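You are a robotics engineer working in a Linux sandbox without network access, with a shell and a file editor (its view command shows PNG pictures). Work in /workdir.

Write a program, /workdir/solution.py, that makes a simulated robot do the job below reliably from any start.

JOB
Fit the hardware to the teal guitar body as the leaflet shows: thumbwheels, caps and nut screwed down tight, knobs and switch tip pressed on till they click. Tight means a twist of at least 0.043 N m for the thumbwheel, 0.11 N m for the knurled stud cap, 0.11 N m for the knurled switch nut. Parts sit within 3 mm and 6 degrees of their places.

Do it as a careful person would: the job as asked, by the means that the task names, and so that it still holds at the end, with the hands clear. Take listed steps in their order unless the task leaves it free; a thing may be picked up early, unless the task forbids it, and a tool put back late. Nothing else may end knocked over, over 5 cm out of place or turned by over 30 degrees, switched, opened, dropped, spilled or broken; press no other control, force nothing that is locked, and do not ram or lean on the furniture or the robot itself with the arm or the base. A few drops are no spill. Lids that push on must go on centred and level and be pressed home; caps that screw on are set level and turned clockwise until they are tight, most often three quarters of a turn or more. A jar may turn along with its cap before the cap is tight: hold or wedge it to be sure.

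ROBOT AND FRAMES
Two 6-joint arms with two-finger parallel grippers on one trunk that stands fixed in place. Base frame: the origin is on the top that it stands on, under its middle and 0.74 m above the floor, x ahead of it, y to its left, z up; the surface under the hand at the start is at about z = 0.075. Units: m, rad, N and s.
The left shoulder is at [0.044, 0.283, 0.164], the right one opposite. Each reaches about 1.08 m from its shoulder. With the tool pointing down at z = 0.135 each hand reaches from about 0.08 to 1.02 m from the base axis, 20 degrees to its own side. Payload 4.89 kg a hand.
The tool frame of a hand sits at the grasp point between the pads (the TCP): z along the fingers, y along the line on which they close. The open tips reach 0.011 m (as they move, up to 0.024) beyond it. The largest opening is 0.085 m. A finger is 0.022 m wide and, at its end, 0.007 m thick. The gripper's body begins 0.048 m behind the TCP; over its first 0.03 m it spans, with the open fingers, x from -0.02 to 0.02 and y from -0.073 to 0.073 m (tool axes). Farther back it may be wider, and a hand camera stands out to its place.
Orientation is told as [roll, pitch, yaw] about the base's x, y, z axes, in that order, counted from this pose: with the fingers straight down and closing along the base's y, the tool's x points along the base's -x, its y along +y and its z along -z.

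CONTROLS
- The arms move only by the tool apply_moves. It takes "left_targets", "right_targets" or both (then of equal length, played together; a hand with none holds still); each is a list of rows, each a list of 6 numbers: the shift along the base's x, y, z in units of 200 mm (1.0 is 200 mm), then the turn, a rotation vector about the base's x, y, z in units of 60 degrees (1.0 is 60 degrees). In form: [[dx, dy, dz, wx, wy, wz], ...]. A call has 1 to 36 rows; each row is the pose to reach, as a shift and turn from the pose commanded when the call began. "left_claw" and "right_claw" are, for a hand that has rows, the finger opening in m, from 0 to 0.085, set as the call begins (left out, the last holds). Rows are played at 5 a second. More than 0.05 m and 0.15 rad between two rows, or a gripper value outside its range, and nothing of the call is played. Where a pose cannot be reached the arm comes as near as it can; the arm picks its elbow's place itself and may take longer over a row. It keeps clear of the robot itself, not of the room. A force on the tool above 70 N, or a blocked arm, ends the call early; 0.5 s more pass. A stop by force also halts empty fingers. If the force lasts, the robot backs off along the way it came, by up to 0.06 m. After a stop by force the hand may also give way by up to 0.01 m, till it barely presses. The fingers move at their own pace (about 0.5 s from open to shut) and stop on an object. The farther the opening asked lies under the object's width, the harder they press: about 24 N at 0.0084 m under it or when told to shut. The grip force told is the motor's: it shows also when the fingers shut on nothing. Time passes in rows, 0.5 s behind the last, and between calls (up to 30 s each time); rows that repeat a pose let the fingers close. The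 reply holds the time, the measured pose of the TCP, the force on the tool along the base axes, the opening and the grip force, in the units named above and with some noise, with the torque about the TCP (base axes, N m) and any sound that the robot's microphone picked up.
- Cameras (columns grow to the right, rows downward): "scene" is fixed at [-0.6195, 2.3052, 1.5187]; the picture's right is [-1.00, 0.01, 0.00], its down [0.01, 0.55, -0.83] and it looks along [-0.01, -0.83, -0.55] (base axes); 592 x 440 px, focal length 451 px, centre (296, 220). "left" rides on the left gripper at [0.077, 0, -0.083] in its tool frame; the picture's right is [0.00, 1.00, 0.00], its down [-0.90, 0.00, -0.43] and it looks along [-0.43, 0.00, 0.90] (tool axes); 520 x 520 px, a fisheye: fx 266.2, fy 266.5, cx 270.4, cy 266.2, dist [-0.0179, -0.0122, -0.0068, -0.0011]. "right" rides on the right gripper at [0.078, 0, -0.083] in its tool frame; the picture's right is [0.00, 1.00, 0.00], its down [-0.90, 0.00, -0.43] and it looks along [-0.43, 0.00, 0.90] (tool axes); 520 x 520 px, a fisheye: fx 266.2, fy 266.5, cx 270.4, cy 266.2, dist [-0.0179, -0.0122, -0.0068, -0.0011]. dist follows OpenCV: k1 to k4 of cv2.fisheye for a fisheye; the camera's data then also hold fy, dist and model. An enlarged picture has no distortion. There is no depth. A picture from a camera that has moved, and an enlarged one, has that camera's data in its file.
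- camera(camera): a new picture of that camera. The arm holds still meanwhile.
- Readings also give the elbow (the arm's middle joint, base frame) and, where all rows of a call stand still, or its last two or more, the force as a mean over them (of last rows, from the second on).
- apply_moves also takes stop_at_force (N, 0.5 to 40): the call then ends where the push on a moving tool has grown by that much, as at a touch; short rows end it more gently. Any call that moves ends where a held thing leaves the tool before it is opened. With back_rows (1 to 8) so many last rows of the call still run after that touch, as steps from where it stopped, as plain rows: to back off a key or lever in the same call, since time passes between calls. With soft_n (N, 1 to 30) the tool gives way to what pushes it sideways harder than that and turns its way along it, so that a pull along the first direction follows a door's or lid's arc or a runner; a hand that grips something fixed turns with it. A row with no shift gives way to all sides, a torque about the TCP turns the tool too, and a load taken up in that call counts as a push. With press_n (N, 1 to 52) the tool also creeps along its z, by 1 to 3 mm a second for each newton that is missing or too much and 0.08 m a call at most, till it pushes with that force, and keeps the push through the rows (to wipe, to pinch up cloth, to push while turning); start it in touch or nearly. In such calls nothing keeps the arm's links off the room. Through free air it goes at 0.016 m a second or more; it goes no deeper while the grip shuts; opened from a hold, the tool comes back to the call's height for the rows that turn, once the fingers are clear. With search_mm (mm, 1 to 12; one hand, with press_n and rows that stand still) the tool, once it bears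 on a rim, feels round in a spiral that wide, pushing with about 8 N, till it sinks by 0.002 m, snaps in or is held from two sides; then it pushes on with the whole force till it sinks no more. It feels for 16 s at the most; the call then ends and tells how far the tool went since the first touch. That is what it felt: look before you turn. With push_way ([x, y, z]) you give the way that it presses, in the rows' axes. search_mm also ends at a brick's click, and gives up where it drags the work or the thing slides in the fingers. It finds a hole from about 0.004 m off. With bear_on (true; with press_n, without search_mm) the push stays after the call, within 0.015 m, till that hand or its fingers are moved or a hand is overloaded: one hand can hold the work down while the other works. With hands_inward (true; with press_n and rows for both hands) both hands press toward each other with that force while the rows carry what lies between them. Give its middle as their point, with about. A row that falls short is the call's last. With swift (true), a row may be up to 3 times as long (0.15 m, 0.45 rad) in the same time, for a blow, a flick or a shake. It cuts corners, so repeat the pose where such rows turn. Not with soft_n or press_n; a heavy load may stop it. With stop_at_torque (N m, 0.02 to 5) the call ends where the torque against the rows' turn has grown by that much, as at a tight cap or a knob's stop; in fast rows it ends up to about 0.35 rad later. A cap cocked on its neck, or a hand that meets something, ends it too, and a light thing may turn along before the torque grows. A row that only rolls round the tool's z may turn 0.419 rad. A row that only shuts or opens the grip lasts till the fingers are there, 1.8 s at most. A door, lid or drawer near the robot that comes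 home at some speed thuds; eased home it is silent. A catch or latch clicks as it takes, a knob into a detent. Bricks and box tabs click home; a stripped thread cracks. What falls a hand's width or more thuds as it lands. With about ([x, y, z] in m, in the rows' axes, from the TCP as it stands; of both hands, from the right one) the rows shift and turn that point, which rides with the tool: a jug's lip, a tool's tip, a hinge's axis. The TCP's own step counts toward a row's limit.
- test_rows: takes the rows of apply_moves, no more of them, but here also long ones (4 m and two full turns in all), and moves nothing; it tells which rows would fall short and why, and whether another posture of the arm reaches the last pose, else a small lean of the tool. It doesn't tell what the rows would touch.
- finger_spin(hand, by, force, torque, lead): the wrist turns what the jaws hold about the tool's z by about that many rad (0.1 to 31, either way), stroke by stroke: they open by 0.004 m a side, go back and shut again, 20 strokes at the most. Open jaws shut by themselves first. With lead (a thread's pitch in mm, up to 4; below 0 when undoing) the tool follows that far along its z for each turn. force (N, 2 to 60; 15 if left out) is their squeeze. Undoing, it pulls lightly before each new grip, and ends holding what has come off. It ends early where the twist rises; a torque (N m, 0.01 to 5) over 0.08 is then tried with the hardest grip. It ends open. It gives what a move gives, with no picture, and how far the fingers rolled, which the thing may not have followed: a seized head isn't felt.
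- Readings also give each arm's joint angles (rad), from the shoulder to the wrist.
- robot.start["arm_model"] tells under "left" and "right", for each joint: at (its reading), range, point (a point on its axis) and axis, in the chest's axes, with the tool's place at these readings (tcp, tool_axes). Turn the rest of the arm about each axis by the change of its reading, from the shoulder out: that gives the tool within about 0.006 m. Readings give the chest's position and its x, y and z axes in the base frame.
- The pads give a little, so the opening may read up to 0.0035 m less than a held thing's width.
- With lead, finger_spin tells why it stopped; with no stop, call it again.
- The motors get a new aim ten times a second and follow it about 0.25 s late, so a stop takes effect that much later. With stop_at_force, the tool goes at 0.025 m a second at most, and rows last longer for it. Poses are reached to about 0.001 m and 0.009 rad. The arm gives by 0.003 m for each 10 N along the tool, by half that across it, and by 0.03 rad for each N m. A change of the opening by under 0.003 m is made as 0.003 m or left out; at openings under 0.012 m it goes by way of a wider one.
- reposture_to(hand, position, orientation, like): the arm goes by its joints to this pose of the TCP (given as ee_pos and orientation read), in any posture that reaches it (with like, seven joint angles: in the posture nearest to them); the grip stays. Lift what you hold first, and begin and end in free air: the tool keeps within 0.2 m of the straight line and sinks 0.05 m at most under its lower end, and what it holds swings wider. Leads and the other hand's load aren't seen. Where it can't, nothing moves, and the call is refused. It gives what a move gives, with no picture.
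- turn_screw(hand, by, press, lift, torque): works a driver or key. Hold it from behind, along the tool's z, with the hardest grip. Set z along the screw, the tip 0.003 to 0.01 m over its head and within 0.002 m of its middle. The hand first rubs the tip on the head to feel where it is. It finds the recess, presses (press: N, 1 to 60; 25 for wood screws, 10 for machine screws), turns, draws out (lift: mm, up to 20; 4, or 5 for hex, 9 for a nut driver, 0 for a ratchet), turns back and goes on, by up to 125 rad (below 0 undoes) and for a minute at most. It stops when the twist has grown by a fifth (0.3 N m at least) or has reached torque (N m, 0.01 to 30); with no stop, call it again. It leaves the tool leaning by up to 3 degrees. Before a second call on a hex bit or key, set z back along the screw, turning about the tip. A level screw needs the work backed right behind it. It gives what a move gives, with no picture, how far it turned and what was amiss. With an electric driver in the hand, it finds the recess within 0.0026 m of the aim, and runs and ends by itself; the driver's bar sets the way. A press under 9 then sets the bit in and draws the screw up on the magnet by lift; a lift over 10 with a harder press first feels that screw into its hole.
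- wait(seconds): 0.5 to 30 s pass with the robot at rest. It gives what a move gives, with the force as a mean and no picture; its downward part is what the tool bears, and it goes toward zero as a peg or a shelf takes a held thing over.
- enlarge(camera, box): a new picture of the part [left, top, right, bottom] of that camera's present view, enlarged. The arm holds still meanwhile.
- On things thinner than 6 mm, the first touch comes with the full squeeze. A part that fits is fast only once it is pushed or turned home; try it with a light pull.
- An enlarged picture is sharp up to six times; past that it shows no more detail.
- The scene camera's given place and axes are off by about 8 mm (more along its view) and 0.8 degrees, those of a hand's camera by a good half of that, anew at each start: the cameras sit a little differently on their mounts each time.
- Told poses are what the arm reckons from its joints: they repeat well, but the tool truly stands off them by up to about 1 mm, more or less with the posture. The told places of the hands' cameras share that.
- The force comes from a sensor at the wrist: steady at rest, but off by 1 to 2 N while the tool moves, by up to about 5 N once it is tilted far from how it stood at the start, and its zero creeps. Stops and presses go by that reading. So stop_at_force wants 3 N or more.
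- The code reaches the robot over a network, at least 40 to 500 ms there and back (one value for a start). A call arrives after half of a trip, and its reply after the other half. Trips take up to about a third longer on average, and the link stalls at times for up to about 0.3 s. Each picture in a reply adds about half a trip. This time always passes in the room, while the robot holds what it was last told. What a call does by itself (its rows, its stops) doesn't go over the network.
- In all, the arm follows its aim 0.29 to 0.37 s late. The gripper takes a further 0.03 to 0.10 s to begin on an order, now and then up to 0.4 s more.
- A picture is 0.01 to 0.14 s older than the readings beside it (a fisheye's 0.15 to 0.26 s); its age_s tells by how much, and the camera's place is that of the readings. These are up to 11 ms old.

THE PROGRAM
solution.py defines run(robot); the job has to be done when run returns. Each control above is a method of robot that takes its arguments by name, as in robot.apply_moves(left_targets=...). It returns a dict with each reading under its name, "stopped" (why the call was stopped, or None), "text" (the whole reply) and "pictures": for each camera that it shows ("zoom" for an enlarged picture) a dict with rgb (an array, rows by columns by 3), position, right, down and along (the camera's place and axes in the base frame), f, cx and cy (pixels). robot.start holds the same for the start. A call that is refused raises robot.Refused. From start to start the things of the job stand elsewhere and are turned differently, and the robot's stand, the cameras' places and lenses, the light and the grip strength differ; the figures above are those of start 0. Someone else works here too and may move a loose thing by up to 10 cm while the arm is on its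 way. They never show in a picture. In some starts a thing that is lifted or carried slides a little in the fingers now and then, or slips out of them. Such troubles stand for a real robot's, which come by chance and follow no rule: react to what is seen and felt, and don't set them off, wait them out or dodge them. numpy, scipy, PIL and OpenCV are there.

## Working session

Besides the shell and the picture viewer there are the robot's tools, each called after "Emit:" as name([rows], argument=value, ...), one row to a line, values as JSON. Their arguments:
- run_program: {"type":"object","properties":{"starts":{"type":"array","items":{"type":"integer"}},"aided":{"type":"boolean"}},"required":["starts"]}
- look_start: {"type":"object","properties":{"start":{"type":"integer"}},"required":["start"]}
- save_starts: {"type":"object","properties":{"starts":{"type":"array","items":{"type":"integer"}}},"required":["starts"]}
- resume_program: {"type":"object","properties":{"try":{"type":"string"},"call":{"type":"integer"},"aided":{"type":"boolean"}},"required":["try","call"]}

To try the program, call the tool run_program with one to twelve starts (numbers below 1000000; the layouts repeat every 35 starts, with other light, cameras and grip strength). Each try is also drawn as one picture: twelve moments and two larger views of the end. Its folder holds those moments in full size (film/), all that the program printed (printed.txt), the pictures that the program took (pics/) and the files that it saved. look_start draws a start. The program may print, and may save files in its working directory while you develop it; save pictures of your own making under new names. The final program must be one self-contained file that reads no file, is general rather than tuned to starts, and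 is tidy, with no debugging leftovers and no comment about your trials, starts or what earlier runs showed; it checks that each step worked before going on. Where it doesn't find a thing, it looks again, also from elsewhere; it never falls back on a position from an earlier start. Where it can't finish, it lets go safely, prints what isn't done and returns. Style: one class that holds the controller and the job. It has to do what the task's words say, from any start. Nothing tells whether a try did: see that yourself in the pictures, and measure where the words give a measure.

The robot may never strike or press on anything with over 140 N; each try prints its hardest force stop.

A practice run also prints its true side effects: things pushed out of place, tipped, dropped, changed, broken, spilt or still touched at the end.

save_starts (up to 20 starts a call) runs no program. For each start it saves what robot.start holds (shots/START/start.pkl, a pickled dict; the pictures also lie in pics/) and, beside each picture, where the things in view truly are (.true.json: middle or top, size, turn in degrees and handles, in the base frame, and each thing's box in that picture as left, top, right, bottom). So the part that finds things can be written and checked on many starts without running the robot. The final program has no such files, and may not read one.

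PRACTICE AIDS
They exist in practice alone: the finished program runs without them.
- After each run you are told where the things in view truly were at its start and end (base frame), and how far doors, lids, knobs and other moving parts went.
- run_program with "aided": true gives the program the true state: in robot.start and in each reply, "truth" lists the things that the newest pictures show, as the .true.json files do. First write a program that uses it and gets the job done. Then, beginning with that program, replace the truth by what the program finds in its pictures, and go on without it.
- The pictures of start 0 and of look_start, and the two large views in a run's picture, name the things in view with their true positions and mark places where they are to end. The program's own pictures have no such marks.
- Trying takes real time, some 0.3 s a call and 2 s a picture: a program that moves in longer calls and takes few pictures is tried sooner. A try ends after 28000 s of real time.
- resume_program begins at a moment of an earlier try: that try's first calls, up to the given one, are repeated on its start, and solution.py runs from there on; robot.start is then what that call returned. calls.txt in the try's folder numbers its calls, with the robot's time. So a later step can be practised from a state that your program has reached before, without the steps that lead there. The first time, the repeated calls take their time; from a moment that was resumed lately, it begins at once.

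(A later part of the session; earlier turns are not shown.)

```bash
cd /workdir; cat src/00*.py src/10_geometry.py src/20_parts.py
```

```text
"""Fits the hardware to the teal guitar body, in the order of the leaflet.

Everything is located by matching edge models to enlarged pictures of the hand cameras, whose
mounts are first calibrated on the finger pads. Each part is fetched, measured in the hand, set on
its place, made fast and checked before the next one is begun.
"""
import re
from collections import Counter, deque
from functools import lru_cache
from types import SimpleNamespace

import cv2
import numpy as np
from scipy import fft
from scipy.spatial.transform import Rotation

MM = 0.001
HANDS = ("left", "right")
OTHER = {"left": "right", "right": "left"}
SIDE = {"left": 1.0, "right": -1.0}
DOWN = np.diag([-1.0, 1.0, -1.0])
UP = np.array([0.0, 0.0, 1.0])
RAISE = np.array([0.0, 0.0, 1.0, 0.0, 0.0])
FULL_OPEN = 0.085
PAD_WIDTH = 0.022
WRIST = 0.242
TUMBLE_TILT = 1.05


class Record(SimpleNamespace):
    """A set of named values that equals only itself."""
    __eq__, __ne__, __hash__ = object.__eq__, object.__ne__, object.__hash__


# ---------------------------------------------------------------------------------- geometry
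# A pose is a 4 x 4 matrix. A stance is the TCP's x, y and z, the tool's yaw, and its tilt about the
# closing line, which is positive with the camera on the upper side.

def frame(position=(0, 0, 0), axes=np.eye(3)):
    pose = np.eye(4)
    pose[:3, :3], pose[:3, 3] = axes, position
    return pose


def turn(x=0.0, y=0.0, z=0.0):
    return Rotation.from_rotvec([x, y, z]).as_matrix()


def flat(x, y, z, yaw=0.0):
    return frame((x, y, z), turn(z=yaw))


def tool_axes(yaw, tilt):
    return turn(z=yaw) @ turn(y=tilt) @ DOWN


def pose_of(stance):
    return frame(stance[:3], tool_axes(*stance[3:]))


def forward(yaw):
    """The level direction from the fingers to the camera's side."""
    return np.array([-np.cos(yaw), -np.sin(yaw), 0.0])


def wrist(stance):
    """Where the wrist stands in a stance, as the complex number x + iy."""
    return complex(*stance[:2]) + WRIST * np.sin(stance[4]) * np.exp(1j * stance[3])


def backed_off(stance, by):
    """A stance drawn back along the tool's axis, and raised a little if that is steeply tilted."""
    return stance + np.r_[by * (0.3 * abs(stance[4]) * UP - tool_axes(*stance[3:])[:, 2]), 0, 0]


def between(start, end, step):
    """Stances from start on to end, step metres and a small turn apart at most."""
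    way = end - start
    count = max(1, int(np.ceil(max(np.linalg.norm(way[:3]) / step, np.hypot(*way[3:]) / 0.13))))
    return [start + way * (k + 1) / count for k in range(count)]


def inverse(pose):
    return frame(-pose[:3, :3].T @ pose[:3, 3], pose[:3, :3].T)


def carry(pose, points):
    return np.asarray(points, float) @ pose[:3, :3].T + pose[:3, 3]


def heading(pose):
    return np.arctan2(pose[1, 0], pose[0, 0])


def wrap(angle, period=2 * np.pi):
    return (angle + period / 2) % period - period / 2


def spot(pose):
    """Where a pose stands, as the complex number x + iy."""
    return complex(pose[0, 3], pose[1, 3])


def box(xs, ys, zs):
    return np.array([(x, y, z) for x in xs for y in ys for z in zs], float)


def prism(points):
    """The upright prism that encloses points: its corners as complex numbers, and its top."""
    return cv2.convexHull(points[:, :2].astype(np.float32))[:, 0] @ [1, 1j], points[:, 2].max()


def plot(pose, shape):
    """The polygon that a shape covers in a pose."""
    return prism(carry(pose, shape.hull))[0]


def outside(corners, spots):
    """How far spots lie outside a polygon."""
    start = corners - np.asarray(spots)[..., None] + 1e-9
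    end = np.roll(start, -1, axis=-1)
    side = end - start
    share = np.clip(-(start * side.conj()).real / abs(side) ** 2, 0, 1)
    return np.where(abs(np.angle(end / start).sum(axis=-1)) > 1, 0, abs(start + share * side).min(axis=-1))


def clearance(prisms, balls, enough=0.03):
    """The room between the prisms and each set of balls (x, y, z, radius), counted up to enough."""
    spots, heights, radii = balls[..., 0] + 1j * balls[..., 1], balls[..., 2], balls[..., 3]
    room = np.full(spots.shape, enough)
    for corners, top in prisms:
        middle = corners.mean()
        near = (heights - radii < top + enough) & (abs(spots - middle) < abs(corners - middle).max() + radii + enough)
        distance = np.hypot(outside(corners, spots[near]), np.maximum(heights[near] - top, 0))
        room[near] = np.minimum(room[near], distance - radii[near])
    return room.min(axis=-1)


def tip_reach(gap):
    """How far the finger tips stand beyond the TCP at this opening."""
    return float(np.interp(gap, [0, 0.018, 0.03, 0.04, 0.05, 0.06, 0.072, 0.0852],
                           [0.0243, 0.0242, 0.0234, 0.0224, 0.0209, 0.0188, 0.0155, 0.0108]))


def gripper_blocks(gap):
    """Blocks that enclose the pads, fingers, knuckles, links and palm: their corners in the tool frame."""
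    half, tip = gap / 2 / MM, tip_reach(gap) / MM
    spans = [(11, half, half + 7, tip - 38, tip), (8, half + 6, half + 13, tip - 30, tip - 16),
             (10, half, half + 20, tip - 44, tip - 30), (15, half, half + 31, tip - 58, tip - 43),
             (20, 10, half / 2 + 46, tip - 78, tip - 58), (20, 0, 70, -95, tip - 78), (38, 0, 38, -95, -78)]
    return [box((-wide, wide), (side * inner, side * outer), (root, end)) * MM
            for wide, inner, outer, root, end in spans for side in (-1, 1)]


@lru_cache
def gripper_points(gap):
    """Points along the edges of the gripper's blocks, its camera and the box opposite, in the tool frame."""
    points = []
    for block in gripper_blocks(gap) + [box(xs, (-25, 25), (-120, -76)) * MM for xs in ((40, 106), (-57, -32))]:
        low, high = block.min(axis=0), block.max(axis=0)
        grid = box(*(np.linspace(a, b, int((b - a) / 0.014) + 2) for a, b in zip(low, high)))
        points.append(grid[((grid == low) | (grid == high)).sum(axis=1) >= 2])
    return np.vstack(points)


# ------------------------------------------------------------------------------- edge models
# An edge model is an array with one row for each sample: its place and direction. Lengths are given
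# in mm. A model that depends on the point of view is a function of the eye's place in its frame.

def line(start, end, count):
    start, end = np.array(start, float) * MM, np.array(end, float) * MM
    share = (np.arange(count)[:, None] + 0.5) / count
    along = (end - start) / np.linalg.norm(end - start)
    return np.hstack([start + share * (end - start), np.tile(along, (count, 1))])


def arc(x, y, z, radius, count, first=0.0, last=2 * np.pi):
    angle = first + (np.arange(count) + 0.5) / count * (last - first)
    c, s, zero = np.cos(angle), np.sin(angle), np.zeros(count)
    places = np.column_stack([x + radius * c, y + radius * s, z + zero]) * MM
    return np.column_stack([places, -s, c, zero])


def polygon(corners, z, spacing, trim=0.0):
    edges = []
    for a, b in zip(np.array(corners, float), np.roll(corners, -1, axis=0)):
        length = np.linalg.norm(b - a)
        cut = (b - a) * trim / length
        edges.append(line((*(a + cut), z), (*(b - cut), z), max(2, round(length / spacing))))
    return np.vstack(edges)


def rectangle(x, y, z, width, length, spacing, trim=1.5):
    corners = [(x + a * width / 2, y + b * length / 2) for a, b in ((-1, -1), (1, -1), (1, 1), (-1, 1))]
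    return polygon(corners, z, spacing, trim)


def flanks(radius, low, high, eye, count):
    """The two outlines of an upright cylinder."""
    sides = np.arctan2(eye[1], eye[0]) + np.array([-0.5, 0.5]) * np.pi
    feet = [(radius * np.cos(side), radius * np.sin(side)) for side in sides]
    return np.vstack([line((*foot, low), (*foot, high), count) for foot in feet])


def near_rim(z, radius, eye, count, half=1.4):
    middle = np.arctan2(eye[1], eye[0])
    return arc(0, 0, z, radius, count, middle - half, middle + half)


def lathed(*profile):
    """The model of a convex turned shape, from the heights and radii of its rims."""
    rims = [(profile[0][0], 0), *profile, (profile[-1][0], 0)]

    def model(eye):
        away, above, middle = np.hypot(*eye[:2]) / MM, eye[2] / MM, np.arctan2(eye[1], eye[0])
        facing = [np.arccos(np.clip(((zb - za) * ra - (ra - rb) * (above - za)) / ((zb - za) * away + 1e-9), -1, 1))
                  for (za, ra), (zb, rb) in zip(rims, rims[1:])]
        edges = [near_rim(z, radius, eye, int(1.5 * half * radius) + 2, half)
                 for (z, radius), half in zip(profile, np.maximum(facing[:-1], facing[1:])) if half > 0.3]
        for (za, ra), (zb, rb), half in zip(profile, profile[1:], facing[1:]):
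            for side in (middle - half, middle + half) if 0 < half < np.pi else ():
                c, s = np.cos(side), np.sin(side)
                edges.append(line((ra * c, ra * s, za), (rb * c, rb * s, zb), int(np.hypot(zb - za, rb - ra)) + 1))
        return np.vstack(edges)
    return model


def circles(z, *radii):
    edges = np.vstack([arc(0, 0, z, radius, int(12 + 3 * radius)) for radius in radii])
    return lambda eye: edges


def placed(model, *poses):
    """The model made of copies of a model at these poses."""
    def copy(pose, eye):
        edges = model(carry(inverse(pose), eye))
        return np.hstack([carry(pose, edges[:, :3]), edges[:, 3:] @ pose[:3, :3].T])
    return lambda eye: np.vstack([copy(pose, eye) for pose in poses])


def joined(*models):
    return lambda eye: np.vstack([model(eye) for model in models])


def at(x, y, z=0):
    return frame(np.array([x, y, z]) * MM)


def finger_edges(side):
    """Edges of one fully opened finger's pad, in the tool frame."""
    face, rubber, back = (side * (42.7 + depth) for depth in (0.0, 1.59, 6.63))
    root, tip = -26.8, 10.76
    return np.vstack([
        line((11, rubber, root + 2), (11, rubber, tip - 8), 16),
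        line((11, back, root + 2), (11, back, tip - 8), 16),
        line((-11, face, root + 2), (-11, face, tip - 8), 16),
        line((-9, face, root), (9, face, root), 10),
        line((-4, face, tip), (4, face, tip), 10),
        line((-9.95, face, 8.89), (-9.13, face, 9.71), 4),
        line((11, rubber + side / 2, root), (11, back - side / 2, root), 6),
        line((10.09, face + side / 2, 8.71), (10.09, back - side / 2, 8.71), 8)])


# ------------------------------------------------------------------------------------- parts
# A shape is a part in one way of resting. Its frame lies on the ground under its middle, y along
# its length. A lying part has its top toward y.

def pickup_edges(eye):
    return np.vstack([arc(x, y, 25.3, 2.5, 10) for x in (-9, 9) for y in range(-25, 26, 10)])


def ring_edges(eye):
    return np.vstack([rectangle(0, 0, 8, 46, 90, 3.5, 4), rectangle(0, 0, 8, 37.6, 69.6, 3.5)]
                     + [arc(x, y, 8, 1.3, 6) for x in (-18, 18) for y in (-40, 40)])


def bridge_edges(eye):
    return np.vstack([rectangle(0, 0, 8.3, 12.5, 88, 2, 1)] + [arc(0, y, 8.3, 2.7, 18) for y in (-37, 37)])


def tailpiece_edges(eye):
    return np.vstack([line((x, y * 34, 10.2), (x, y * 50, 10.2), 10) for x in (-8.8, 8.8) for y in (-1, 1)]
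                     + [line((-8, y, 10.2), (8, y, 10.2), 10) for y in (-51, 51)]
                     + [arc(0, y, 10.2, 3.8, 20) for y in (-41, 41)])


def knob_edges(eye):
    return np.vstack([arc(0, 0, 16.2, 11.6, 54), arc(0, 0, 16.2, 7, 22)])


def cylinder(radius, height):
    rim = arc(0, 0, 0, radius, 12)[:, :3]
    return np.vstack([rim, rim + UP * height * MM])


def shape(name, edges, width, length, height, grip, least, rest="upright"):
    """grip: how high above the ground the finger tips end; least: the score that a match from afar needs."""
    is_round = width == length and rest != "lying"
    hull = cylinder(width / 2, height) if is_round else box((-1, 1), (-1, 1), (0, 2)) * (width, length, height) * MM / 2
    plan = rectangle(0, 0, height / 2, width + 0.5, length, 1.5) if rest == "lying" else edges(UP)
    return Record(name=name, rest=rest, edges=edges, plan=plan, width=width * MM, length=length * MM,
                  height=height * MM, grip=grip * MM, least=least, round=is_round, hull=hull,
                  hollow=edges is ring_edges)


def toppled(name, outline, bore, width, height, least):
    """The shapes of a turned part that lies on its side or stands on its head."""
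    def bored(eye):
        return np.vstack([outline(eye), arc(0, 0, 0, bore, 20)]) if eye[2] < 0 else outline(eye)

    lying = frame((0, -height / 2 * MM, width / 2 * MM), turn(x=-np.pi / 2))
    flipped = frame((0, 0, height * MM), turn(x=np.pi))
    return [shape(name, placed(outline, lying), width, height, width, 0.7, least, "lying"),
            shape(name, placed(bored, flipped), width, width, height, 0.7, least, "flipped")]


TIP_OUTLINE = lathed((0, 5), (12.9, 5), (15, 3))
SHAPES = {(each.name, each.rest): each for each in [
    shape("thumbwheel", circles(5.2, 8.7, 2.6), 18, 18, 5, -1, 0.7),
    shape("tailpiece", tailpiece_edges, 17.6, 102, 15, 3, 0.45),
    shape("saddle bridge", bridge_edges, 12.5, 88, 13, 1.5, 0.5),
    shape("stud cap", circles(12, 7), 16, 16, 12, 3, 0.55),
    shape("silver pickup", pickup_edges, 36, 68, 25, 14, 0.45),
    shape("black pickup", pickup_edges, 36, 68, 25, 14, 0.45),
    shape("pickup ring", ring_edges, 46, 90, 8, 0.5, 0.55),
    shape("switch plate", circles(2, 17, 6.6), 34, 34, 2, -3, 0.6),
    shape("switch nut", circles(6, 9.2, 6.3), 19, 19, 6, -1, 0.7),
    shape("switch tip", TIP_OUTLINE, 10, 10, 15, 4, 0.55),
    shape("gold knob", knob_edges, 25, 25, 16, 4, 0.58),
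    shape("black knob", knob_edges, 25, 25, 16, 4, 0.58),
    *toppled("switch tip", TIP_OUTLINE, 2.1, 10, 15, 0.55)]}

ON_PEGS = ("thumbwheel", "switch plate", "switch nut")
UNFASTENED = ("saddle bridge", "silver pickup", "black pickup", "pickup ring")
BOARD_TOP, PEG_SEAT, PEG_TOP = 0.005, 0.0174, 0.021
BOARD = box((-0.06, 0.06), (-0.06, 0.06), (BOARD_TOP,))
PEGS = box((-0.03, 0.03), (-0.03, 0.03), (0,))
SHELF_TOP, KIT_TOP, BENCH_DEPTH = 0.075, 0.15, 0.655


def level_slack(shape, across):
    """The slack of a fit that leaves a shape level and at its height."""
    return [across, across, 0.1, 1e-3, 1e-3, 1e-4 if shape.round else 0.05]


def grasp(thing, yaw, tilt, span, shift, tumbling):
    """The stance for taking a thing across span, shift metres from its middle.

    The pads' lowest corner ends at the shape's grip height. For a tumble the thing has to stand out
    as far as the other corner, which will be the lowest when the hand has turned.
    """
    shape, ground, lean = thing.shape, thing.pose[2, 3], np.copysign(1, tilt + 1e-6)
    grip = shape.grip if ground == PEG_SEAT else max(shape.grip, 0.5 * MM)
    rise, slope = min((shape.height + max(grip, 0)) / 2 - grip, 6 * MM), np.tan(abs(tilt)) + 1e-6
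    ahead = (min(rise / slope, PAD_WIDTH / np.cos(tilt) - rise * slope) - rise * slope) / 2
    if tumbling:
        ahead = PAD_WIDTH * np.cos(tilt) - shape.length / 2 - 0.5 * MM
    corner = thing.pose[:3, 3] + UP * grip + forward(yaw) * (shift - lean * ahead)
    return np.r_[corner - tool_axes(yaw, tilt) @ (-lean * PAD_WIDTH / 2, 0, tip_reach(span)), yaw, tilt]


# -------------------------------------------------------------------------------------- body
# The body's frame lies on its top face, in the middle of the bridge cavity, x toward the neck.

BODY_TOP = 0.042
BODY_OUTLINE = np.array([
    (-199, -15), (-185, 60), (-150, 110), (-110, 141), (-60, 154), (-10, 140), (30, 118), (72, 106), (120, 116),
    (165, 128), (205, 118), (229, 82), (222, 52), (212, 27), (128, 27), (128, -28), (205, -29), (165, -35),
    (152, -52), (165, -72), (175, -95), (160, -115), (130, -121), (90, -111), (50, -104), (10, -118), (-30, -143),
    (-80, -154), (-130, -140), (-170, -100), (-192, -55)])
POSTS = [(-50, -37), (-50, 37)]
STUDS = [(-100, -41), (-100, 41)]
CAVITIES = [(0, 0), (94, 0)]
SHAFTS = [(-14, -90), (-62, -118), (-110, -96), (-156, -68)]
SWITCH = (156.2, 82.1)


def post_edges(eye):
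    return np.vstack([arc(0, 0, 4.2, 5.5, 24), flanks(1.9, 8, 18, eye, 8), arc(0, 0, 20.2, 1.15, 8)])


def wheel_on_post_edges(eye):
    return np.vstack([arc(0, 0, 9.4, 8.7, 32), flanks(1.9, 12, 19, eye, 6), arc(0, 0, 20.2, 1.15, 8)])


def stud_end_edges(eye):
    return np.vstack([flanks(3, 14, 19, eye, 6), arc(0, 0, 20.4, 2, 14)])


def stud_edges(eye):
    return np.vstack([arc(0, 0, 2.3, 7.5, 28), stud_end_edges(eye)])


def tailpiece_end_edges(eye):
    return np.vstack([arc(0, 0, 12.5, 3.8, 20)] + [line((x, -7, 12.5), (x, 7, 12.5), 10) for x in (-8.8, 8.8)])


def shaft_edges(eye):
    corners = [(6.05 * np.cos(a), 6.05 * np.sin(a)) for a in np.arange(6) * np.pi / 3]
    return np.vstack([polygon(corners, 3.1, 1.5, 0.5), flanks(3, 7, 13, eye, 4), arc(0, 0, 14.2, 2.3, 14)])


def lever_edges(eye):
    return np.vstack([near_rim(8.5, 5, eye, 24, 2.3), flanks(1.95, 14, 20, eye, 6), arc(0, 0, 21.8, 1.26, 10)])


def switch_edges(eye):
    return np.vstack([near_rim(0, 6, eye, 14), flanks(6, 1, 7, eye, 4), lever_edges(eye)])


def cavity_edges(eye):
    return rectangle(0, 0, 0, 37.3, 69.3, 3)


def copies(model, places):
    return placed(model, *(at(*place) for place in places))


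FIXTURES = [(post_edges, POSTS), (stud_edges, STUDS), (shaft_edges, SHAFTS), (cavity_edges, CAVITIES),
            (switch_edges, [SWITCH])]


def step(name, place, marks, top, rest, final=None, floor=0, straddle=0, pitch=0, twist=0):
    """One part to fit.

    marks: the models by which its site is found, coarse to fine. Heights over the body's face, in mm:
    top, of what the part goes over; rest, of its foot when set on; final, of its foot when screwed or
    pressed home; floor, of what the finger tips must stay above. straddle: the opening with which
    the tips can touch its top. twist: the least that makes its thread tight, in N m.
    """
    return Record(name=name, shape=SHAPES[name, "upright"], site=at(*place), marks=marks, top=top * MM,
                  rest=rest * MM, final=(rest if final is None else final) * MM, floor=floor * MM,
                  straddle=straddle * MM, pitch=pitch * MM, twist=twist, snaps=final is not None and not pitch,
                  on=False, doubted=False, done=False)


def leaflet():
    """The steps of the job, in their order."""
    return [
        *(step("thumbwheel", post, [post_edges], 20.2, 9, 4.2, straddle=13, pitch=0.8, twist=0.043) for post in POSTS),
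        step("tailpiece", (-100, 0), [copies(stud_edges, [(0, -41), (0, 41)])], 20.4, 2.3),
        step("saddle bridge", (-50, 0), [copies(wheel_on_post_edges, [(0, -37), (0, 37)])], 20.2, 9.2),
        *(step("stud cap", stud, [joined(tailpiece_end_edges, stud_end_edges), stud_end_edges], 20.4, 17.5, 12.4,
               floor=17.3, pitch=1.25, twist=0.11) for stud in STUDS),
        step("silver pickup", CAVITIES[0], [cavity_edges], 0, -12),
        step("black pickup", CAVITIES[1], [cavity_edges], 0, -12),
        *(step("pickup ring", cavity, [placed(pickup_edges, at(0, 0, -12))], 13.3, 0, straddle=42)
          for cavity in CAVITIES),
        step("switch plate", SWITCH, [switch_edges], 21.8, 0, straddle=22),
        step("switch nut", SWITCH, [lever_edges], 21.8, 8.5, 2, floor=2, straddle=15, pitch=1, twist=0.11),
        step("switch tip", SWITCH, [joined(circles(8, 9.2), lever_edges), lever_edges], 21.8, 18.3, 12.2, floor=8),
        *(step("gold knob", shaft, [shaft_edges], 14.2, 4.8, 3) for shaft in SHAFTS[:2]),
        *(step("black knob", shaft, [shaft_edges], 14.2, 4.8, 3) for shaft in SHAFTS[2:])]cat: 'src/00*.py': No such file or directory
```

```bash
cd /workdir; cat src/30_vision.py
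```

```text
# ------------------------------------------------------------------------------------ vision
# A view is an enlarged picture with its pinhole data and its camera's pose in the base frame.

def project(view, points):
    local = carry(inverse(view.pose), points)
    return local[..., :2] / np.maximum(local[..., 2:], 1e-4) * view.f + view.centre


def sample(image, pixels):
    pixels = pixels.astype(np.float32)
    return cv2.remap(image, pixels[..., 0], pixels[..., 1], cv2.INTER_LINEAR, borderMode=cv2.BORDER_REPLICATE)


def in_picture(view, pixels):
    """Which pixels lie in the picture and are not covered by the gripper."""
    inside = ((pixels > 3) & (pixels < np.array(view.clear.shape[::-1]) - 4)).all(axis=-1)
    spots = np.where(inside[..., None], pixels, 0).astype(int)
    return inside & view.clear[spots[..., 1], spots[..., 0]]


def cover(view, points):
    """Marks what a convex solid hides in a view."""
    covered = np.zeros(view.clear.shape, np.uint8)
    cv2.fillConvexPoly(covered, cv2.convexHull(project(view, points).clip(-2e4, 2e4).astype(np.int32)), 1)
    view.clear &= covered == 0


def trace(view, pose, edges):
    """Pixels and picture normals of a model's samples."""
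    pixels = project(view, carry(pose, edges[:, :3]))
    along = project(view, carry(pose, edges[:, :3] + 1e-4 * edges[:, 3:])) - pixels
    along /= np.linalg.norm(along, axis=1, keepdims=True) + 1e-12
    return pixels, along[:, ::-1] * [-1, 1]


def nearest_edges(view, pixels, normals, reach):
    """For each sample, the offset along its normal of the likeliest edge, and its contrast."""
    steps = np.arange(-reach - 1.5, reach + 1.6, 0.5)
    probes = pixels[:, None] + steps[:, None] * normals[:, None]
    along = (normals[:, ::-1] * [-1, 1])[:, None]
    profile = sum(sample(view.image, probes + k * along) for k in (-1.5, 0, 1.5)) / 3
    slope = np.linalg.norm(profile[:, 2:] - profile[:, :-2], axis=2)
    before, here, after = slope[:, :-2], slope[:, 1:-1], slope[:, 2:]
    peaks = np.where((here >= before) & (here >= after), here, 0)
    steps = steps[2:-2]
    best = (peaks / (peaks + 8) * np.exp(-(steps / reach) ** 2)).argmax(axis=1)
    at = np.arange(len(best)), best
    bend = np.minimum(before[at] - 2 * here[at] + after[at], -1e-6)
    return steps[best] + 0.25 * np.clip((before[at] - after[at]) / bend, -2, 2), peaks[at]


def magnification(view, pose):
    """Pixels to the metre at a pose."""
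    return view.f / carry(inverse(view.pose), pose[:3, 3])[2]


def refine(views, model, pose, slack, reaches=(1.5, 1.0, 0.7, 0.5, 0.45)):
    """Moves a model onto the pictures' edges.

    slack: how far the pose may be off along (mm) and about (rad) its own axes; reaches: the search
    width of each round, in mm. Returns the pose and the share of samples that lie on an edge.
    """
    slack, change = np.array(slack, float), np.zeros(6)

    def moved(amount):
        return pose @ frame(amount[:3] * slack[:3] * MM, turn(*amount[3:] * slack[3:]))

    for reach in reaches:
        now, found = moved(change), []
        for view in views:
            edges = model(carry(inverse(now), view.pose[:3, 3]))
            pixels, normals = trace(view, now, edges)
            seen = in_picture(view, pixels)
            if seen.sum() < 4:
                continue
            edges, pixels, normals = edges[seen], pixels[seen], normals[seen]
            per_mm = MM * magnification(view, now @ frame(edges[:, :3].mean(axis=0)))
            width = max(2.0, reach * per_mm)
            offsets, contrast = nearest_edges(view, pixels, normals, width)
            shifts = [project(view, carry(moved(change + 1e-3 * axis), edges[:, :3])) - pixels for axis in np.eye(6)]
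            limits = max(0.8, width / 3), max(1.0, 0.25 * per_mm, 0.55 * reach * per_mm)
            found.append(np.column_stack([np.einsum("kni,ni->nk", shifts, normals) * 1e3, offsets, contrast,
                                          np.tile(limits, (len(edges), 1))]))
        if not found:
            return pose, 0.0
        rows, (offsets, contrast, scale, tolerance) = np.vstack(found)[:, :6], np.vstack(found)[:, 6:].T
        trust = np.where(contrast > 3, contrast / (contrast + 8), 0)
        shift = np.zeros(6)
        for power in (1, 1, 1, 2, 2, 2):
            weight = trust / (1 + ((offsets - rows @ shift) / scale) ** 2) ** power / scale ** 2
            shift = np.linalg.solve(rows.T @ (rows * weight[:, None]) + np.eye(6), rows.T @ (weight * offsets) - change)
        change += shift
        hits = (np.abs(offsets - rows @ shift) < tolerance) & (contrast > 3)
    return moved(change), float(hits.mean())


def best_fit(views, model, poses, *options):
    """Refines each of the poses and returns the one that fits best, with its share."""
    return max((refine(views, model, pose, *options) for pose in poses), key=lambda fit: fit[1])


def edge_field(image, softness):
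    """Edge directions as complex numbers of doubled angle, of length near 1 on clear edges."""
    gx, gy = (cv2.Sobel(image, cv2.CV_32F, dx, 1 - dx) / 8 for dx in (1, 0))
    xx, yy, xy = (gx * gx).sum(axis=2), (gy * gy).sum(axis=2), (gx * gy).sum(axis=2)
    return ((xx - yy + 2j * xy) / (xx + yy + softness ** 2)).astype(np.complex64)


def shifted_onto_edges(view, model, pose, reach):
    """The pose, shifted across the picture by about reach metres at most, that lays a model best on edges."""
    edges = model(carry(inverse(pose), view.pose[:3, 3]))
    scale = magnification(view, pose @ frame(edges[:, :3].mean(axis=0)))
    reach = int(reach * scale) + 1
    pixels, normals = trace(view, pose, edges)
    field = np.pad(edge_field(view.image, 6) * view.clear, 2 * reach + 1)
    height, width = view.clear.shape
    score = np.zeros((2 * reach + 1, 2 * reach + 1))
    for (u, v), (nx, ny) in zip(np.round(pixels).astype(int), normals):
        if -reach <= u < width + reach and -reach <= v < height + reach:
            patch = field[v + reach + 1:v + 3 * reach + 2, u + reach + 1:u + 3 * reach + 2]
            score += (patch * (nx - 1j * ny) ** 2).real
    row, column = np.unravel_index(cv2.GaussianBlur(score, (0, 0), 1.0).argmax(), score.shape)
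    return frame(view.pose[:3, :2] @ (np.array([column, row]) - reach) / scale) @ pose


def slid_onto_edges(view, model, pose, reach):
    """As shifted_onto_edges, but the pose keeps its height."""
    shifted = shifted_onto_edges(view, model, pose, reach)
    ray = shifted[:3, 3] - view.pose[:3, 3]
    return frame(ray * (pose[2, 3] - shifted[2, 3]) / ray[2]) @ shifted


def top_view(view, level, low, high, cell):
    """The picture as a map of a level plane, rows along y, with where it shows the plane."""
    x, y = np.meshgrid(np.arange(low[0], high[0], cell), np.arange(low[1], high[1], cell))
    points = np.dstack([x, y, np.full_like(x, level)])
    pixels = project(view, points)
    shrink = cell * view.f * view.pose[2, 2] / (level - view.pose[2, 3])
    image = cv2.GaussianBlur(view.image, (0, 0), shrink / 2.5) if shrink > 2 else view.image
    return sample(image, pixels), in_picture(view, pixels)


def footprint(view, level):
    """The corners, low and high, of the part of a level plane that a view shows."""
    corners = np.array([(u, v) for u in (0, view.clear.shape[1]) for v in (0, view.clear.shape[0])])
    rays = np.column_stack([(corners - view.centre) / view.f, np.ones(4)]) @ view.pose[:3, :3].T
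    spots = view.pose[:2, 3] + rays[:, :2] * (view.pose[2, 3] - level) / np.maximum(-rays[:, 2:], 0.7)
    return spots.min(axis=0), spots.max(axis=0)


def edge_map(views, level, cell):
    """The edge field of a level plane, pieced together from views, and the place of its first cell."""
    corners = np.array([footprint(view, level) for view in views])
    low, high, total, count = corners.min(axis=(0, 1)), corners.max(axis=(0, 1)), 0, 0
    for view in views:
        image, shown = top_view(view, level, low, high, cell)
        shown = cv2.erode(shown.astype(np.float32), None)
        total, count = total + edge_field(image, 5) * shown, count + shown
    field = total / np.maximum(count, 1)
    return cv2.GaussianBlur(field.real, (0, 0), 0.7) + 1j * cv2.GaussianBlur(field.imag, (0, 0), 0.7), low


def matches(views, edges, ground, yaws, cell, count):
    """The best places for a flat model that stands on the ground level, as (score, pose)."""
    field, low = edge_map(views, ground + edges[:, 2].mean(), cell)
    radius = int(np.abs(edges[:, :2]).max() / cell) + 2
    size = [fft.next_fast_len(length + radius) for length in field.shape]
    spectrum = fft.fft2(field, size)
    best, best_yaw = np.full(field.shape, -1.0), np.zeros(field.shape)
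    for yaw in yaws:
        spots = (edges[:, 0] + 1j * edges[:, 1]) * np.exp(1j * yaw) / cell
        stencil = np.zeros(size, np.complex64)
        np.add.at(stencil, (np.round(spots.imag).astype(int), np.round(spots.real).astype(int)),
                  -((edges[:, 3] + 1j * edges[:, 4]) * np.exp(1j * yaw)) ** 2 / len(edges))
        score = fft.ifft2(spectrum * fft.fft2(stencil).conj()).real[:field.shape[0], :field.shape[1]]
        best_yaw[score > best] = yaw
        best = np.maximum(best, score)
    found = []
    for _ in range(count):
        row, column = np.unravel_index(best.argmax(), best.shape)
        found.append((best[row, column], flat(low[0] + column * cell, low[1] + row * cell, ground,
                                              best_yaw[row, column])))
        cv2.circle(best, (int(column), int(row)), int(12 * MM / cell), -1, -1)
    return found


def colours(view, pose, points):
    """The red, green and blue at these points of a thing."""
    return sample(view.image, project(view, carry(pose, points[:, :3]))[None])[0]


def has_its_colour(view, shape, pose):
    """Whether a match has the colours that tell its part from others of a like outline."""
    eye, height = carry(inverse(pose), view.pose[:3, 3]), shape.height / MM
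    if shape.name in ("silver pickup", "black pickup"):
        poles = colours(view, pose, box((-9, 9), range(-25, 26, 10), (25.3,)) * MM)
        casing = colours(view, pose, box((0,), range(-25, 26, 5), (25,)) * MM)
        return (np.median(poles[:, 2]) > np.median(casing[:, 2])) == (shape.name == "black pickup")
    if shape.name in ("gold knob", "black knob"):
        top, flank, ground = (colours(view, pose, patch) for patch in (
            arc(0, 0, 16, 9.5, 24), near_rim(9, 12.2, eye, 12, 0.9), arc(0, 0, 16, 18, 24)))
        if max(np.median(patch @ (1, 0, -1)) for patch in (top, flank)) > 50:
            return shape.name == "gold knob"
        warmth = [patch @ (1, 0, -1) / (patch @ (1, 0, 1) + 1) for patch in (top, ground)]
        return shape.name == "black knob" and np.percentile(abs(warmth[0] - warmth[1]), 60) > 0.075
    if shape.name == "switch tip":
        patches = arc(0, 0, 0.85 * height, 3.8, 12), near_rim(0.5 * height, 4, eye, 8, 0.9)
        return any(red - blue > max(70, 0.42 * red) and (green < 0.72 * red or red > 245)
                   for red, green, blue in (np.median(colours(view, pose, patch), axis=0) for patch in patches))
    return True


def candidates(view, shape, ground):
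    """The things of this shape that seem to stand on a level, best first."""
    yaws = [0.0] if shape.round else np.radians(np.arange(0, 180, 10 if shape.length < 0.04 else 4))
    return [Record(shape=shape, pose=pose, score=score)
            for score, pose in matches([view], shape.plan, ground, yaws, (0.7 if shape.length < 0.04 else 1) * MM, 8)
            if score > shape.least and has_its_colour(view, shape, pose)]


def close_fit(view, shape, pose):
    """The pose near this one in which a shape fits a close view best, and how well it fits."""
    yaws = [0] if shape.round else range(0, 360, 20) if shape.rest == "lying" else range(-6, 7, 2)
    poses = [slid_onto_edges(view, shape.edges, pose @ flat(0, along, 0, np.radians(yaw)), 7 * MM)
             for yaw in yaws for along in ((0, -0.01, 0.01) if shape.edges is pickup_edges else (0,))]
    pose, quality = best_fit([view], shape.edges, poses, level_slack(shape, 2), (1.5, 1.0, 0.7, 0.7))
    return pose, quality * has_its_colour(view, shape, pose)


def distinct(things, wanted):
    """The likeliest of these things that do not overlap, as many of each name as are wanted."""
    chosen, wanted = [], Counter(wanted)
    for thing in sorted(things, key=lambda t: (-min(int(t.shape.length / 0.02), 2), t.shape.least - t.score)):
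        taken = (plot(other.pose, other.shape) for other in chosen)
        if wanted[thing.shape.name] > 0 and all(outside(each, spot(thing.pose)) > 0.4 * thing.shape.width
                                                for each in taken):
            chosen.append(thing)
            wanted[thing.shape.name] -= 1
    return chosen


def shelf_front(views, beyond):
    """The x of the long straight edges, on the bench and at the shelf's top, that lie beyond the body."""
    profile = 0
    for view in views:
        for level in (0, SHELF_TOP):
            image, shown = top_view(view, level, (beyond, -0.5), (beyond + 0.3, 0.7), MM)
            profile = profile + (edge_field(image, 5).real * cv2.erode(shown.astype(np.uint8), None)).sum(axis=0)
    return beyond + cv2.GaussianBlur(profile[None], (0, 0), 1.5).argmax() * MM


def kit_corner(views, shelf, right_of):
    """The near left corner of the bluish mat under the amplifier kit, or None where there is none."""
    low, cell, total, count = np.array([0.17, right_of - 0.5]), 4 * MM, 0, 0
    for view in views:
        image, shown = top_view(view, 0, low, (shelf, right_of), cell)
        total, count = total + shown * (image[..., 2] + 1) / (image[..., 0] + 1), count + shown
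    blueness = total / np.maximum(count, 1)
    blue = (blueness > 1.4 * np.percentile(blueness[count > 0], 25)).astype(np.uint8)
    _, labels, blobs, _ = cv2.connectedComponentsWithStats(cv2.morphologyEx(blue, cv2.MORPH_OPEN, np.ones((2, 2))))
    wide = blobs[:, cv2.CC_STAT_WIDTH] * cell > 0.1
    rows, columns = np.nonzero(wide[labels] & (labels > 0))
    if len(rows) == 0:
        return None
    edge = np.median([rows[columns == column].max() for column in np.unique(columns)])
    return low + cell * np.array([columns[rows <= edge].min(), edge])
```

```bash
cd /workdir; cat src/50_control.py
```

```text
# ------------------------------------------------------------------------------------- robot

STATIONS = {"left": (0.64, 0.39, 0.14), "right": (-0.36, -0.11)}
TILTS = (0.0, 0.15, 0.3, 0.45, 0.6, 0.75, 0.9, 1.05, 1.2, -0.15, -0.3, -0.45, -0.6)
TUMBLES_INTO = {"flipped": "lying", "lying": "upright"}
MAST = cylinder(45, 900)
ALIKE = (0.025, 0.025, 0.025, 0.5, 0.2)
RELEASE = 0.007
TRIES = 12


class Trouble(Exception):
    """A step did not go as it should."""


class GuitarFitter:
    """The robot's controller and the job."""

    def __init__(self, robot):
        self.robot = robot
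        self.state = robot.start
        self.lens = {hand: robot.start["pictures"][hand] for hand in HANDS}
        self.base = {hand: complex(*robot.start["arm_model"][hand]["point"][0][:2]) for hand in HANDS}
        self.aim = {hand: self.tool(hand) for hand in HANDS}
        self.mount = {hand: self.told_mount(hand) for hand in HANDS}
        self.body = self.shelf = self.kit = self.board = self.load = self.working = None
        self.loose, self.mistaken, self.blocked = [], deque(maxlen=4), []
        self.steps = leaflet()
        self.setbacks, self.able, self.clicked = 0, HANDS, False
        self.chance = np.random.default_rng(0)

    # ------------------------------------------------------------------------------ readings

    def tool(self, hand):
        axes = Rotation.from_euler("xyz", self.state[hand + "_orientation"]).as_matrix() @ DOWN
        return frame(self.state[hand + "_ee_pos"], axes)

    def height(self, hand):
        return self.state[hand + "_ee_pos"][2]

    def gap(self, hand):
        return self.state[hand + "_finger_gap"]

    def stance(self, hand):
        """The commanded stance, its yaw counted on through half turns as the wrist counts it."""
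        aim, joints = self.aim[hand], self.state[hand + "_joint angles"]
        yaw, rough = np.arctan2(-aim[0, 1], aim[1, 1]), SIDE[hand] * (joints[6] - joints[0])
        return np.r_[aim[:3, 3], rough + wrap(yaw - rough), np.arctan2(aim[:3, 2] @ forward(yaw), -aim[2, 2])]

    def told_mount(self, hand):
        lens = self.lens[hand]
        axes = Rotation.from_matrix(np.column_stack([lens["right"], lens["down"], lens["along"]]))
        return inverse(self.tool(hand)) @ frame(lens["position"], axes.as_matrix())

    # -------------------------------------------------------------------------------- motion

    def rows(self, hand, stances):
        """Stances as the rows of a call: shifts and turns from the commanded pose."""
        origin, rows, last = self.aim[hand], [], np.zeros(3)
        for stance in stances:
            short = Rotation.from_matrix(tool_axes(*stance[3:]) @ origin[:3, :3].T).as_rotvec()
            long = short * (1 - 2 * np.pi / (np.linalg.norm(short) + 1e-9))
            last = short if np.linalg.norm(short - last) < np.linalg.norm(long - last) else long
            rows.append(np.r_[(stance[:3] - origin[:3, 3]) / 0.2, last / (np.pi / 3)].tolist())
        return rows

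    def play(self, hand, stances, claw=None, **options):
        """One call of rows. Keeps track of the commanded pose, of clicks and of the load."""
        if claw is not None:
            options[hand + "_claw"] = float(np.clip(claw, 0, FULL_OPEN))
        self.state = self.robot.apply_moves(**{hand + "_targets": self.rows(hand, stances)}, **options)
        self.clicked |= any(line.startswith("heard") and ("snap" in line or "click" in line)
                            for line in self.state["text"].split("\n"))
        aim, tool = pose_of(stances[-1]), self.tool(hand)
        if "stop_at_force" in options and self.state["stopped"]:
            aim[2, 3] = tool[2, 3]
        astray = np.linalg.norm(tool[:3, 3] - aim[:3, 3]) > 4 * MM or np.abs(tool - aim)[:3, :3].max() > 0.05
        pressing = "stop_at_force" in options and not self.state["stopped"]
        self.aim[hand] = tool if astray and not pressing or "press_n" in options else aim
        if self.load and self.load.hand == hand and self.gap(hand) < self.load.gap - 3 * MM:
            self.lose_load()

    def follow(self, hand, waypoints, claw=None, step=0.04):
        """Moves through free air along straight lines."""
        corners = [self.stance(hand), *waypoints]
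        stances = [each for start, end in zip(corners, corners[1:]) if np.abs(end - start).max() > 1e-4
                   for each in between(start, end, step)] + corners[-1:] * 2
        for first in range(0, len(stances), 22):
            chunk = stances[first:first + 22]
            self.play(hand, chunk + chunk[-1:], claw if first == 0 else None)
            if self.state["stopped"] or np.linalg.norm(self.tool(hand)[:3, 3] - chunk[-1][:3]) > 6 * MM:
                raise Trouble(f"the {hand} arm did not get where it was sent")

    def grip(self, hand, claw):
        self.follow(hand, [], claw)

    def feel(self, hand, goal, force, step=MM):
        """Moves straight up or down to a stance, or until the push has grown by force."""
        start = self.stance(hand)
        stances = between(start, goal, max(step, abs(goal[2] - start[2]) / 32))
        self.play(hand, stances + stances[-1:] * 2, stop_at_force=force)

    def rise(self, hand, by):
        self.follow(hand, [self.stance(hand) + RAISE * by], step=0.012)

    def spin(self, hand, turns, pitch, twist, squeeze):
        """Turns what is between the fingers along its thread. Tells whether the twist was reached, and the roll."""
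        self.state = self.robot.finger_spin(hand=hand, by=float(2 * np.pi * turns), force=squeeze, torque=float(twist),
                                            lead=float(np.sign(turns) * pitch / MM))
        self.aim[hand] = self.tool(hand)
        rolled = re.search(r"fingers rolled: *(-?[\d.]+)", self.state["text"])
        return "rose to the torque asked for" in self.state["text"], float(rolled[1]) if rolled else 0.0

    # ------------------------------------------------------------------------------ planning

    def obstacles(self, but=None):
        """Everything known to stand on the bench, as prisms, but for one thing or step."""
        solids = [MAST] + [cylinder(65, 230) + (base.real, base.imag, 0) for base in self.base.values()]
        if self.body is None:
            return [prism(solid) for solid in solids]
        solids.append(box((self.shelf, 2), (-2, 2), (SHELF_TOP,)))
        solids += [box((self.shelf + 0.01 + depth, 2), (-2, 2), (SHELF_TOP + 1.4 * (depth + 0.025),))
                   for depth in np.arange(0, 0.2, 0.025)]
        if self.kit is not None:
            solids.append(box((self.kit[0] + 0.015, 2), (-2, self.kit[1] - 0.018), (KIT_TOP,)))
        if self.board is not None:
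            solids.append(carry(self.board, BOARD))
            solids += [cylinder(6, PEG_TOP / MM) + peg for peg in carry(self.board, PEGS)
                       if but not in self.loose or abs(spot(but.pose) - complex(*peg[:2])) > 0.01]
        solids += [carry(self.body @ at(*place), cylinder(4, 22)) for place in POSTS + STUDS + SHAFTS + [SWITCH]]
        solids += [carry(self.site(step, step.final), step.shape.hull) for step in self.steps
                   if step.on and step is not but]
        solids += [carry(thing.pose, thing.shape.hull) for thing in self.loose if thing is not but]
        return [prism(solid) for solid in solids] + [(self.outline(5 * MM), BODY_TOP)]

    def site(self, step, foot=0.0):
        return self.body @ step.site @ frame(UP * foot)

    def outline(self, margin=0.0):
        corners = BODY_OUTLINE @ [MM, 1j * MM]
        along = np.roll(corners, -1) - np.roll(corners, 1)
        return spot(self.body) + np.exp(1j * heading(self.body)) * (corners + 1j * margin * along / abs(along))

    def easy_yaw(self, hand, where):
        """The heading of the arm's plane with its wrist over a spot: the yaw that leaves the wrist unturned."""
        way = where - self.base[hand]
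        return np.angle(way) + SIDE[hand] * np.arcsin(0.133 / max(abs(way), 0.14))

    def balls(self, hand, stance, gap, loaded):
        """The hand and wrist in a stance, with the load if asked, as points with radii."""
        pose = pose_of(stance)
        points = gripper_points(round(gap, 3))
        if loaded and self.load and self.load.hand == hand:
            hull = carry(self.load.held, self.load.shape.hull)
            points = np.vstack([points, hull, *((hull + np.roll(hull, k, axis=0)) / 2 for k in (1, 2))])
        joints = carry(pose, [(0, 0, -0.12), (0, 0, -0.18), (0, 0, -WRIST)])
        across = np.cross(forward(self.easy_yaw(hand, complex(*joints[-1, :2]))), UP)
        inward = np.cross(across, pose[:3, 2])
        knee = joints[-1] + 0.1 * inward / np.linalg.norm(inward)
        joints = np.vstack([joints, knee, knee + SIDE[hand] * 0.127 * across])
        return np.block([[carry(pose, points) + 2 * MM * UP, np.zeros((len(points), 1))],
                         [joints, np.array([[0.04], [0.042], [0.05], [0.05], [0.055]])]])

    def room(self, hand, stances, gap, prisms, loaded=False):
        """For each stance, the room between the hand and the obstacles, and between the wrist and the bench."""
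        balls = np.array([self.balls(hand, stance, gap, loaded) for stance in stances])
        return np.minimum(clearance(prisms, balls), (balls[:, -5:, 2] - balls[:, -5:, 3]).min(axis=1))

    def effort(self, hand, where):
        """How hard it is to have the wrist over a spot: near the arm's base, far off, or across past the mast."""
        reach, across = abs(where - self.base[hand]), -SIDE[hand] * self.easy_yaw(hand, where)
        return 25 * max(0.255 - reach, 0) + 8 * max(reach - 0.8, 0) + 8 * max(across - 0.92, 0) * (reach > 0.5)

    def strain(self, hand, stance):
        """How awkward a stance is for the arm."""
        twist = abs(stance[3] - self.easy_yaw(hand, wrist(stance)))
        return 0.1 * twist + 10 * max(twist - 2.85, 0) + self.effort(hand, wrist(stance))

    def legs_in_reach(self, hand, stances):
        """How many legs of a way through these stances the arm can go without falling short."""
        corners = np.array([self.stance(hand), *stances])
        lengths = np.abs(np.diff(corners, axis=0) * (1, 1, 1, 0.25, 0.25)).max(axis=1)
        counts = 1 + (lengths / max(0.03, lengths.sum() / (36 - len(stances)))).astype(int)
        rows = [row for start, end, count in zip(corners, corners[1:], counts)
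                for row in np.linspace(start, end, count + 1)[1:]]
        try:
            answer = self.robot.test_rows(**{hand + "_targets": self.rows(hand, rows)})["text"]
        except self.robot.Refused:
            return 0
        if "every row is in reach" in answer:
            return len(stances)
        short = re.search(r"row (\d+)", answer)
        return int(np.searchsorted(np.cumsum(counts), int(short[1]))) if short else 0

    def swing(self, hand, start, goal):
        """Upright stances that take the hand in a wide arc round its arm's base, from start's side to goal's."""
        ways = [wrist(end) - self.base[hand] for end in (start, goal)]
        ends = [(np.angle(way), max(abs(way), 0.33), end[3]) for way, end in zip(ways, (start, goal))]
        stops = np.linspace(*ends, int(abs(ends[1][0] - ends[0][0]) / 0.5) + 2)
        spots = self.base[hand] + stops[:, 1] * np.exp(1j * stops[:, 0])
        return [np.array([where.real, where.imag, 0, yaw, 0]) for where, yaw in zip(spots, stops[:, 2])]

    def ways(self, hand, goal, prisms):
        """Clear ways to a stance: up, across and down; in an arc round the base; and that with upright ends."""
        start = self.stance(hand)
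        if np.abs(goal - start)[:2].max() < 6 * MM and np.abs(goal - start)[3:].max() < 0.1:
            yield [np.r_[goal[:2], max(goal[2], start[2]), goal[3:]], goal]
            return
        arc_stops = self.swing(hand, start, goal)
        for stops in ([start, goal], arc_stops, [start, *arc_stops, goal]):
            for level in (0.1, 0.115, 0.15, 0.2, 0.26):
                legs = [np.r_[stop[:2], max(stop[2], level), stop[3:]] for stop in stops]
                legs = [start, *legs, goal] if stops is arc_stops else legs
                path = legs[:1] + [each for a, b in zip(legs, legs[1:]) for each in between(a, b, 0.015)]
                room = self.room(hand, path, self.gap(hand), prisms, loaded=True)
                if room.min() >= max(min(0.012, room[0], room[-1]), 4 * MM):
                    yield legs + [goal]
                    break

    def ranked(self, hand, options, prisms):
        """The best of the options whose stances are all clear, best first.

        After setbacks the order is varied, so that things are seen and taken in another way, and
        stances like one in which the hand was blocked come late.
        """
        whims = 0.08 * min(self.setbacks, 4) * self.chance.random(len(options))
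        for stance in self.blocked:
            whims += [1.5 * all(abs(option.stances[-1] - stance) < ALIKE) for option in options]
        strains = np.array([max(self.strain(hand, stance) for stance in option.stances) for option in options])
        costs, clear = strains + whims + [option.cost for option in options], {}
        for k in costs.argsort():
            if strains[k] < 1.2 and len(clear) < 200:
                room = self.room(hand, options[k].stances, options[k].gap, prisms).min()
                if room > 2.5 * MM:
                    clear[options[k]] = costs[k] - 35 * min(room, 0.01)
        return sorted(clear, key=clear.get)[:100]

    def go(self, hand, options, but=None):
        """Goes to the first stance of the best option whose stances are all clear and in reach.

        An option has stances, the gap of the fingers in them, and a cost. Returns it, or None.
        """
        if self.working not in (hand, None):
            self.park(self.working)
        empty = not (self.load and self.load.hand == hand)
        if empty and options and self.gap(hand) > options[0].gap + 0.01:
            self.grip(hand, options[0].gap)
        for option in self.ranked(hand, options, self.obstacles(but)):
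            for way in self.ways(hand, option.stances[0], self.obstacles()):
                beyond = self.legs_in_reach(hand, way + option.stances[1:]) - len(way)
                if beyond == len(option.stances) - 1:
                    self.working = hand
                    self.follow(hand, way[:-1])
                    self.follow(hand, way[-1:], option.gap if empty else None)
                    return option
                if beyond >= 0:
                    break
        return None

    def go_to(self, hand, stance):
        return self.go(hand, [Record(stances=[np.array(stance, float)], gap=FULL_OPEN, cost=0)])

    def parking(self, hand):
        middle = 0 if self.body is None else self.body[1, 3]
        out = max(0.42, SIDE[hand] * middle + 0.45)
        return np.array([0.42 - 0.4 * (out - 0.42), SIDE[hand] * out, 0.29, 0, 0])

    def park(self, hand):
        if not self.go_to(hand, self.parking(hand)):
            raise Trouble(f"there is no way to move the {hand} arm aside")
        self.working = None

    def yaws(self, hand, where, first=None, period=None):
        """The yaws within the wrist's range that differ from first by whole periods."""
        easy = self.easy_yaw(hand, where)
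        first, period = easy if first is None else first, period or np.pi / 10
        return easy + wrap(first - easy + np.arange(0, 2 * np.pi - 1e-6, period))

    # ------------------------------------------------------------------------------ pictures

    def enlarge(self, hand, window):
        picture = self.robot.enlarge(camera=hand, box=[int(round(edge)) for edge in window])["pictures"]["zoom"]
        image, tool = cv2.GaussianBlur(picture["rgb"].astype(np.float32), (0, 0), 0.8), self.tool(hand)
        view = Record(image=image, f=picture["f"], centre=np.array([picture["cx"], picture["cy"]]),
                      pose=tool @ self.mount[hand], tool=tool, clear=np.ones(image.shape[:2], bool))
        for block in gripper_blocks(self.gap(hand)):
            cover(view, carry(tool, block))
        return view

    def look(self, hand, points, margin):
        """An enlarged picture that shows these points and margin metres around them."""
        lens = self.lens[hand]
        local = carry(inverse(self.tool(hand) @ self.mount[hand]), np.atleast_2d(points))
        off_axis = np.linalg.norm(local[:, :2], axis=1, keepdims=True) + 1e-9
        angle = np.arctan2(off_axis, local[:, 2:])
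        angle = angle * np.polyval([*lens["dist"][::-1], 1], angle ** 2)
        pixels = local[:, :2] / off_axis * angle * lens["f"] + [lens["cx"], lens["cy"]]
        border = margin * lens["f"] / np.linalg.norm(local, axis=1, keepdims=True)
        low, high = (pixels - border).min(axis=0), (pixels + border).max(axis=0)
        half = np.clip((high - low).max() / 2, 42, 170)
        middle = np.clip((low + high) / 2, half + 30, 490 - half)
        return self.enlarge(hand, [*(middle - half), *(middle + half)])

    def calibrate(self, hand):
        """Finds the camera's true mount from the edges of the open fingers. Returns how well they fit."""
        fingers = [finger_edges(side) for side in (-1, 1)]
        both = joined(*(lambda eye, edges=edges: edges for edges in fingers))
        wide = self.enlarge(hand, (130, 270, 410, 430))
        wide.clear[:] = True
        poses = [shifted_onto_edges(wide, both, frame(wide.pose[:3, 2] * depth * MM) @ wide.tool, 0.01)
                 for depth in range(-18, 19, 2)]
        pose, _ = best_fit([wide], both, poses, (3, 3, 3, 0.015, 0.015, 0.015), (1.8, 1.3, 0.9, 0.7, 0.45))
        self.mount[hand] = inverse(pose) @ wide.pose
        close = [self.look(hand, carry(wide.tool, edges[:, :3]), 4 * MM) for edges in fingers]
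        for view in close:
            view.clear[:] = True
        pose, quality = refine(close, both, wide.tool, (2, 2, 2, 0.015, 0.015, 0.015), (0.6, 0.4, 0.3, 0.25, 0.25))
        self.mount[hand] = inverse(pose) @ close[0].pose
        return quality
```

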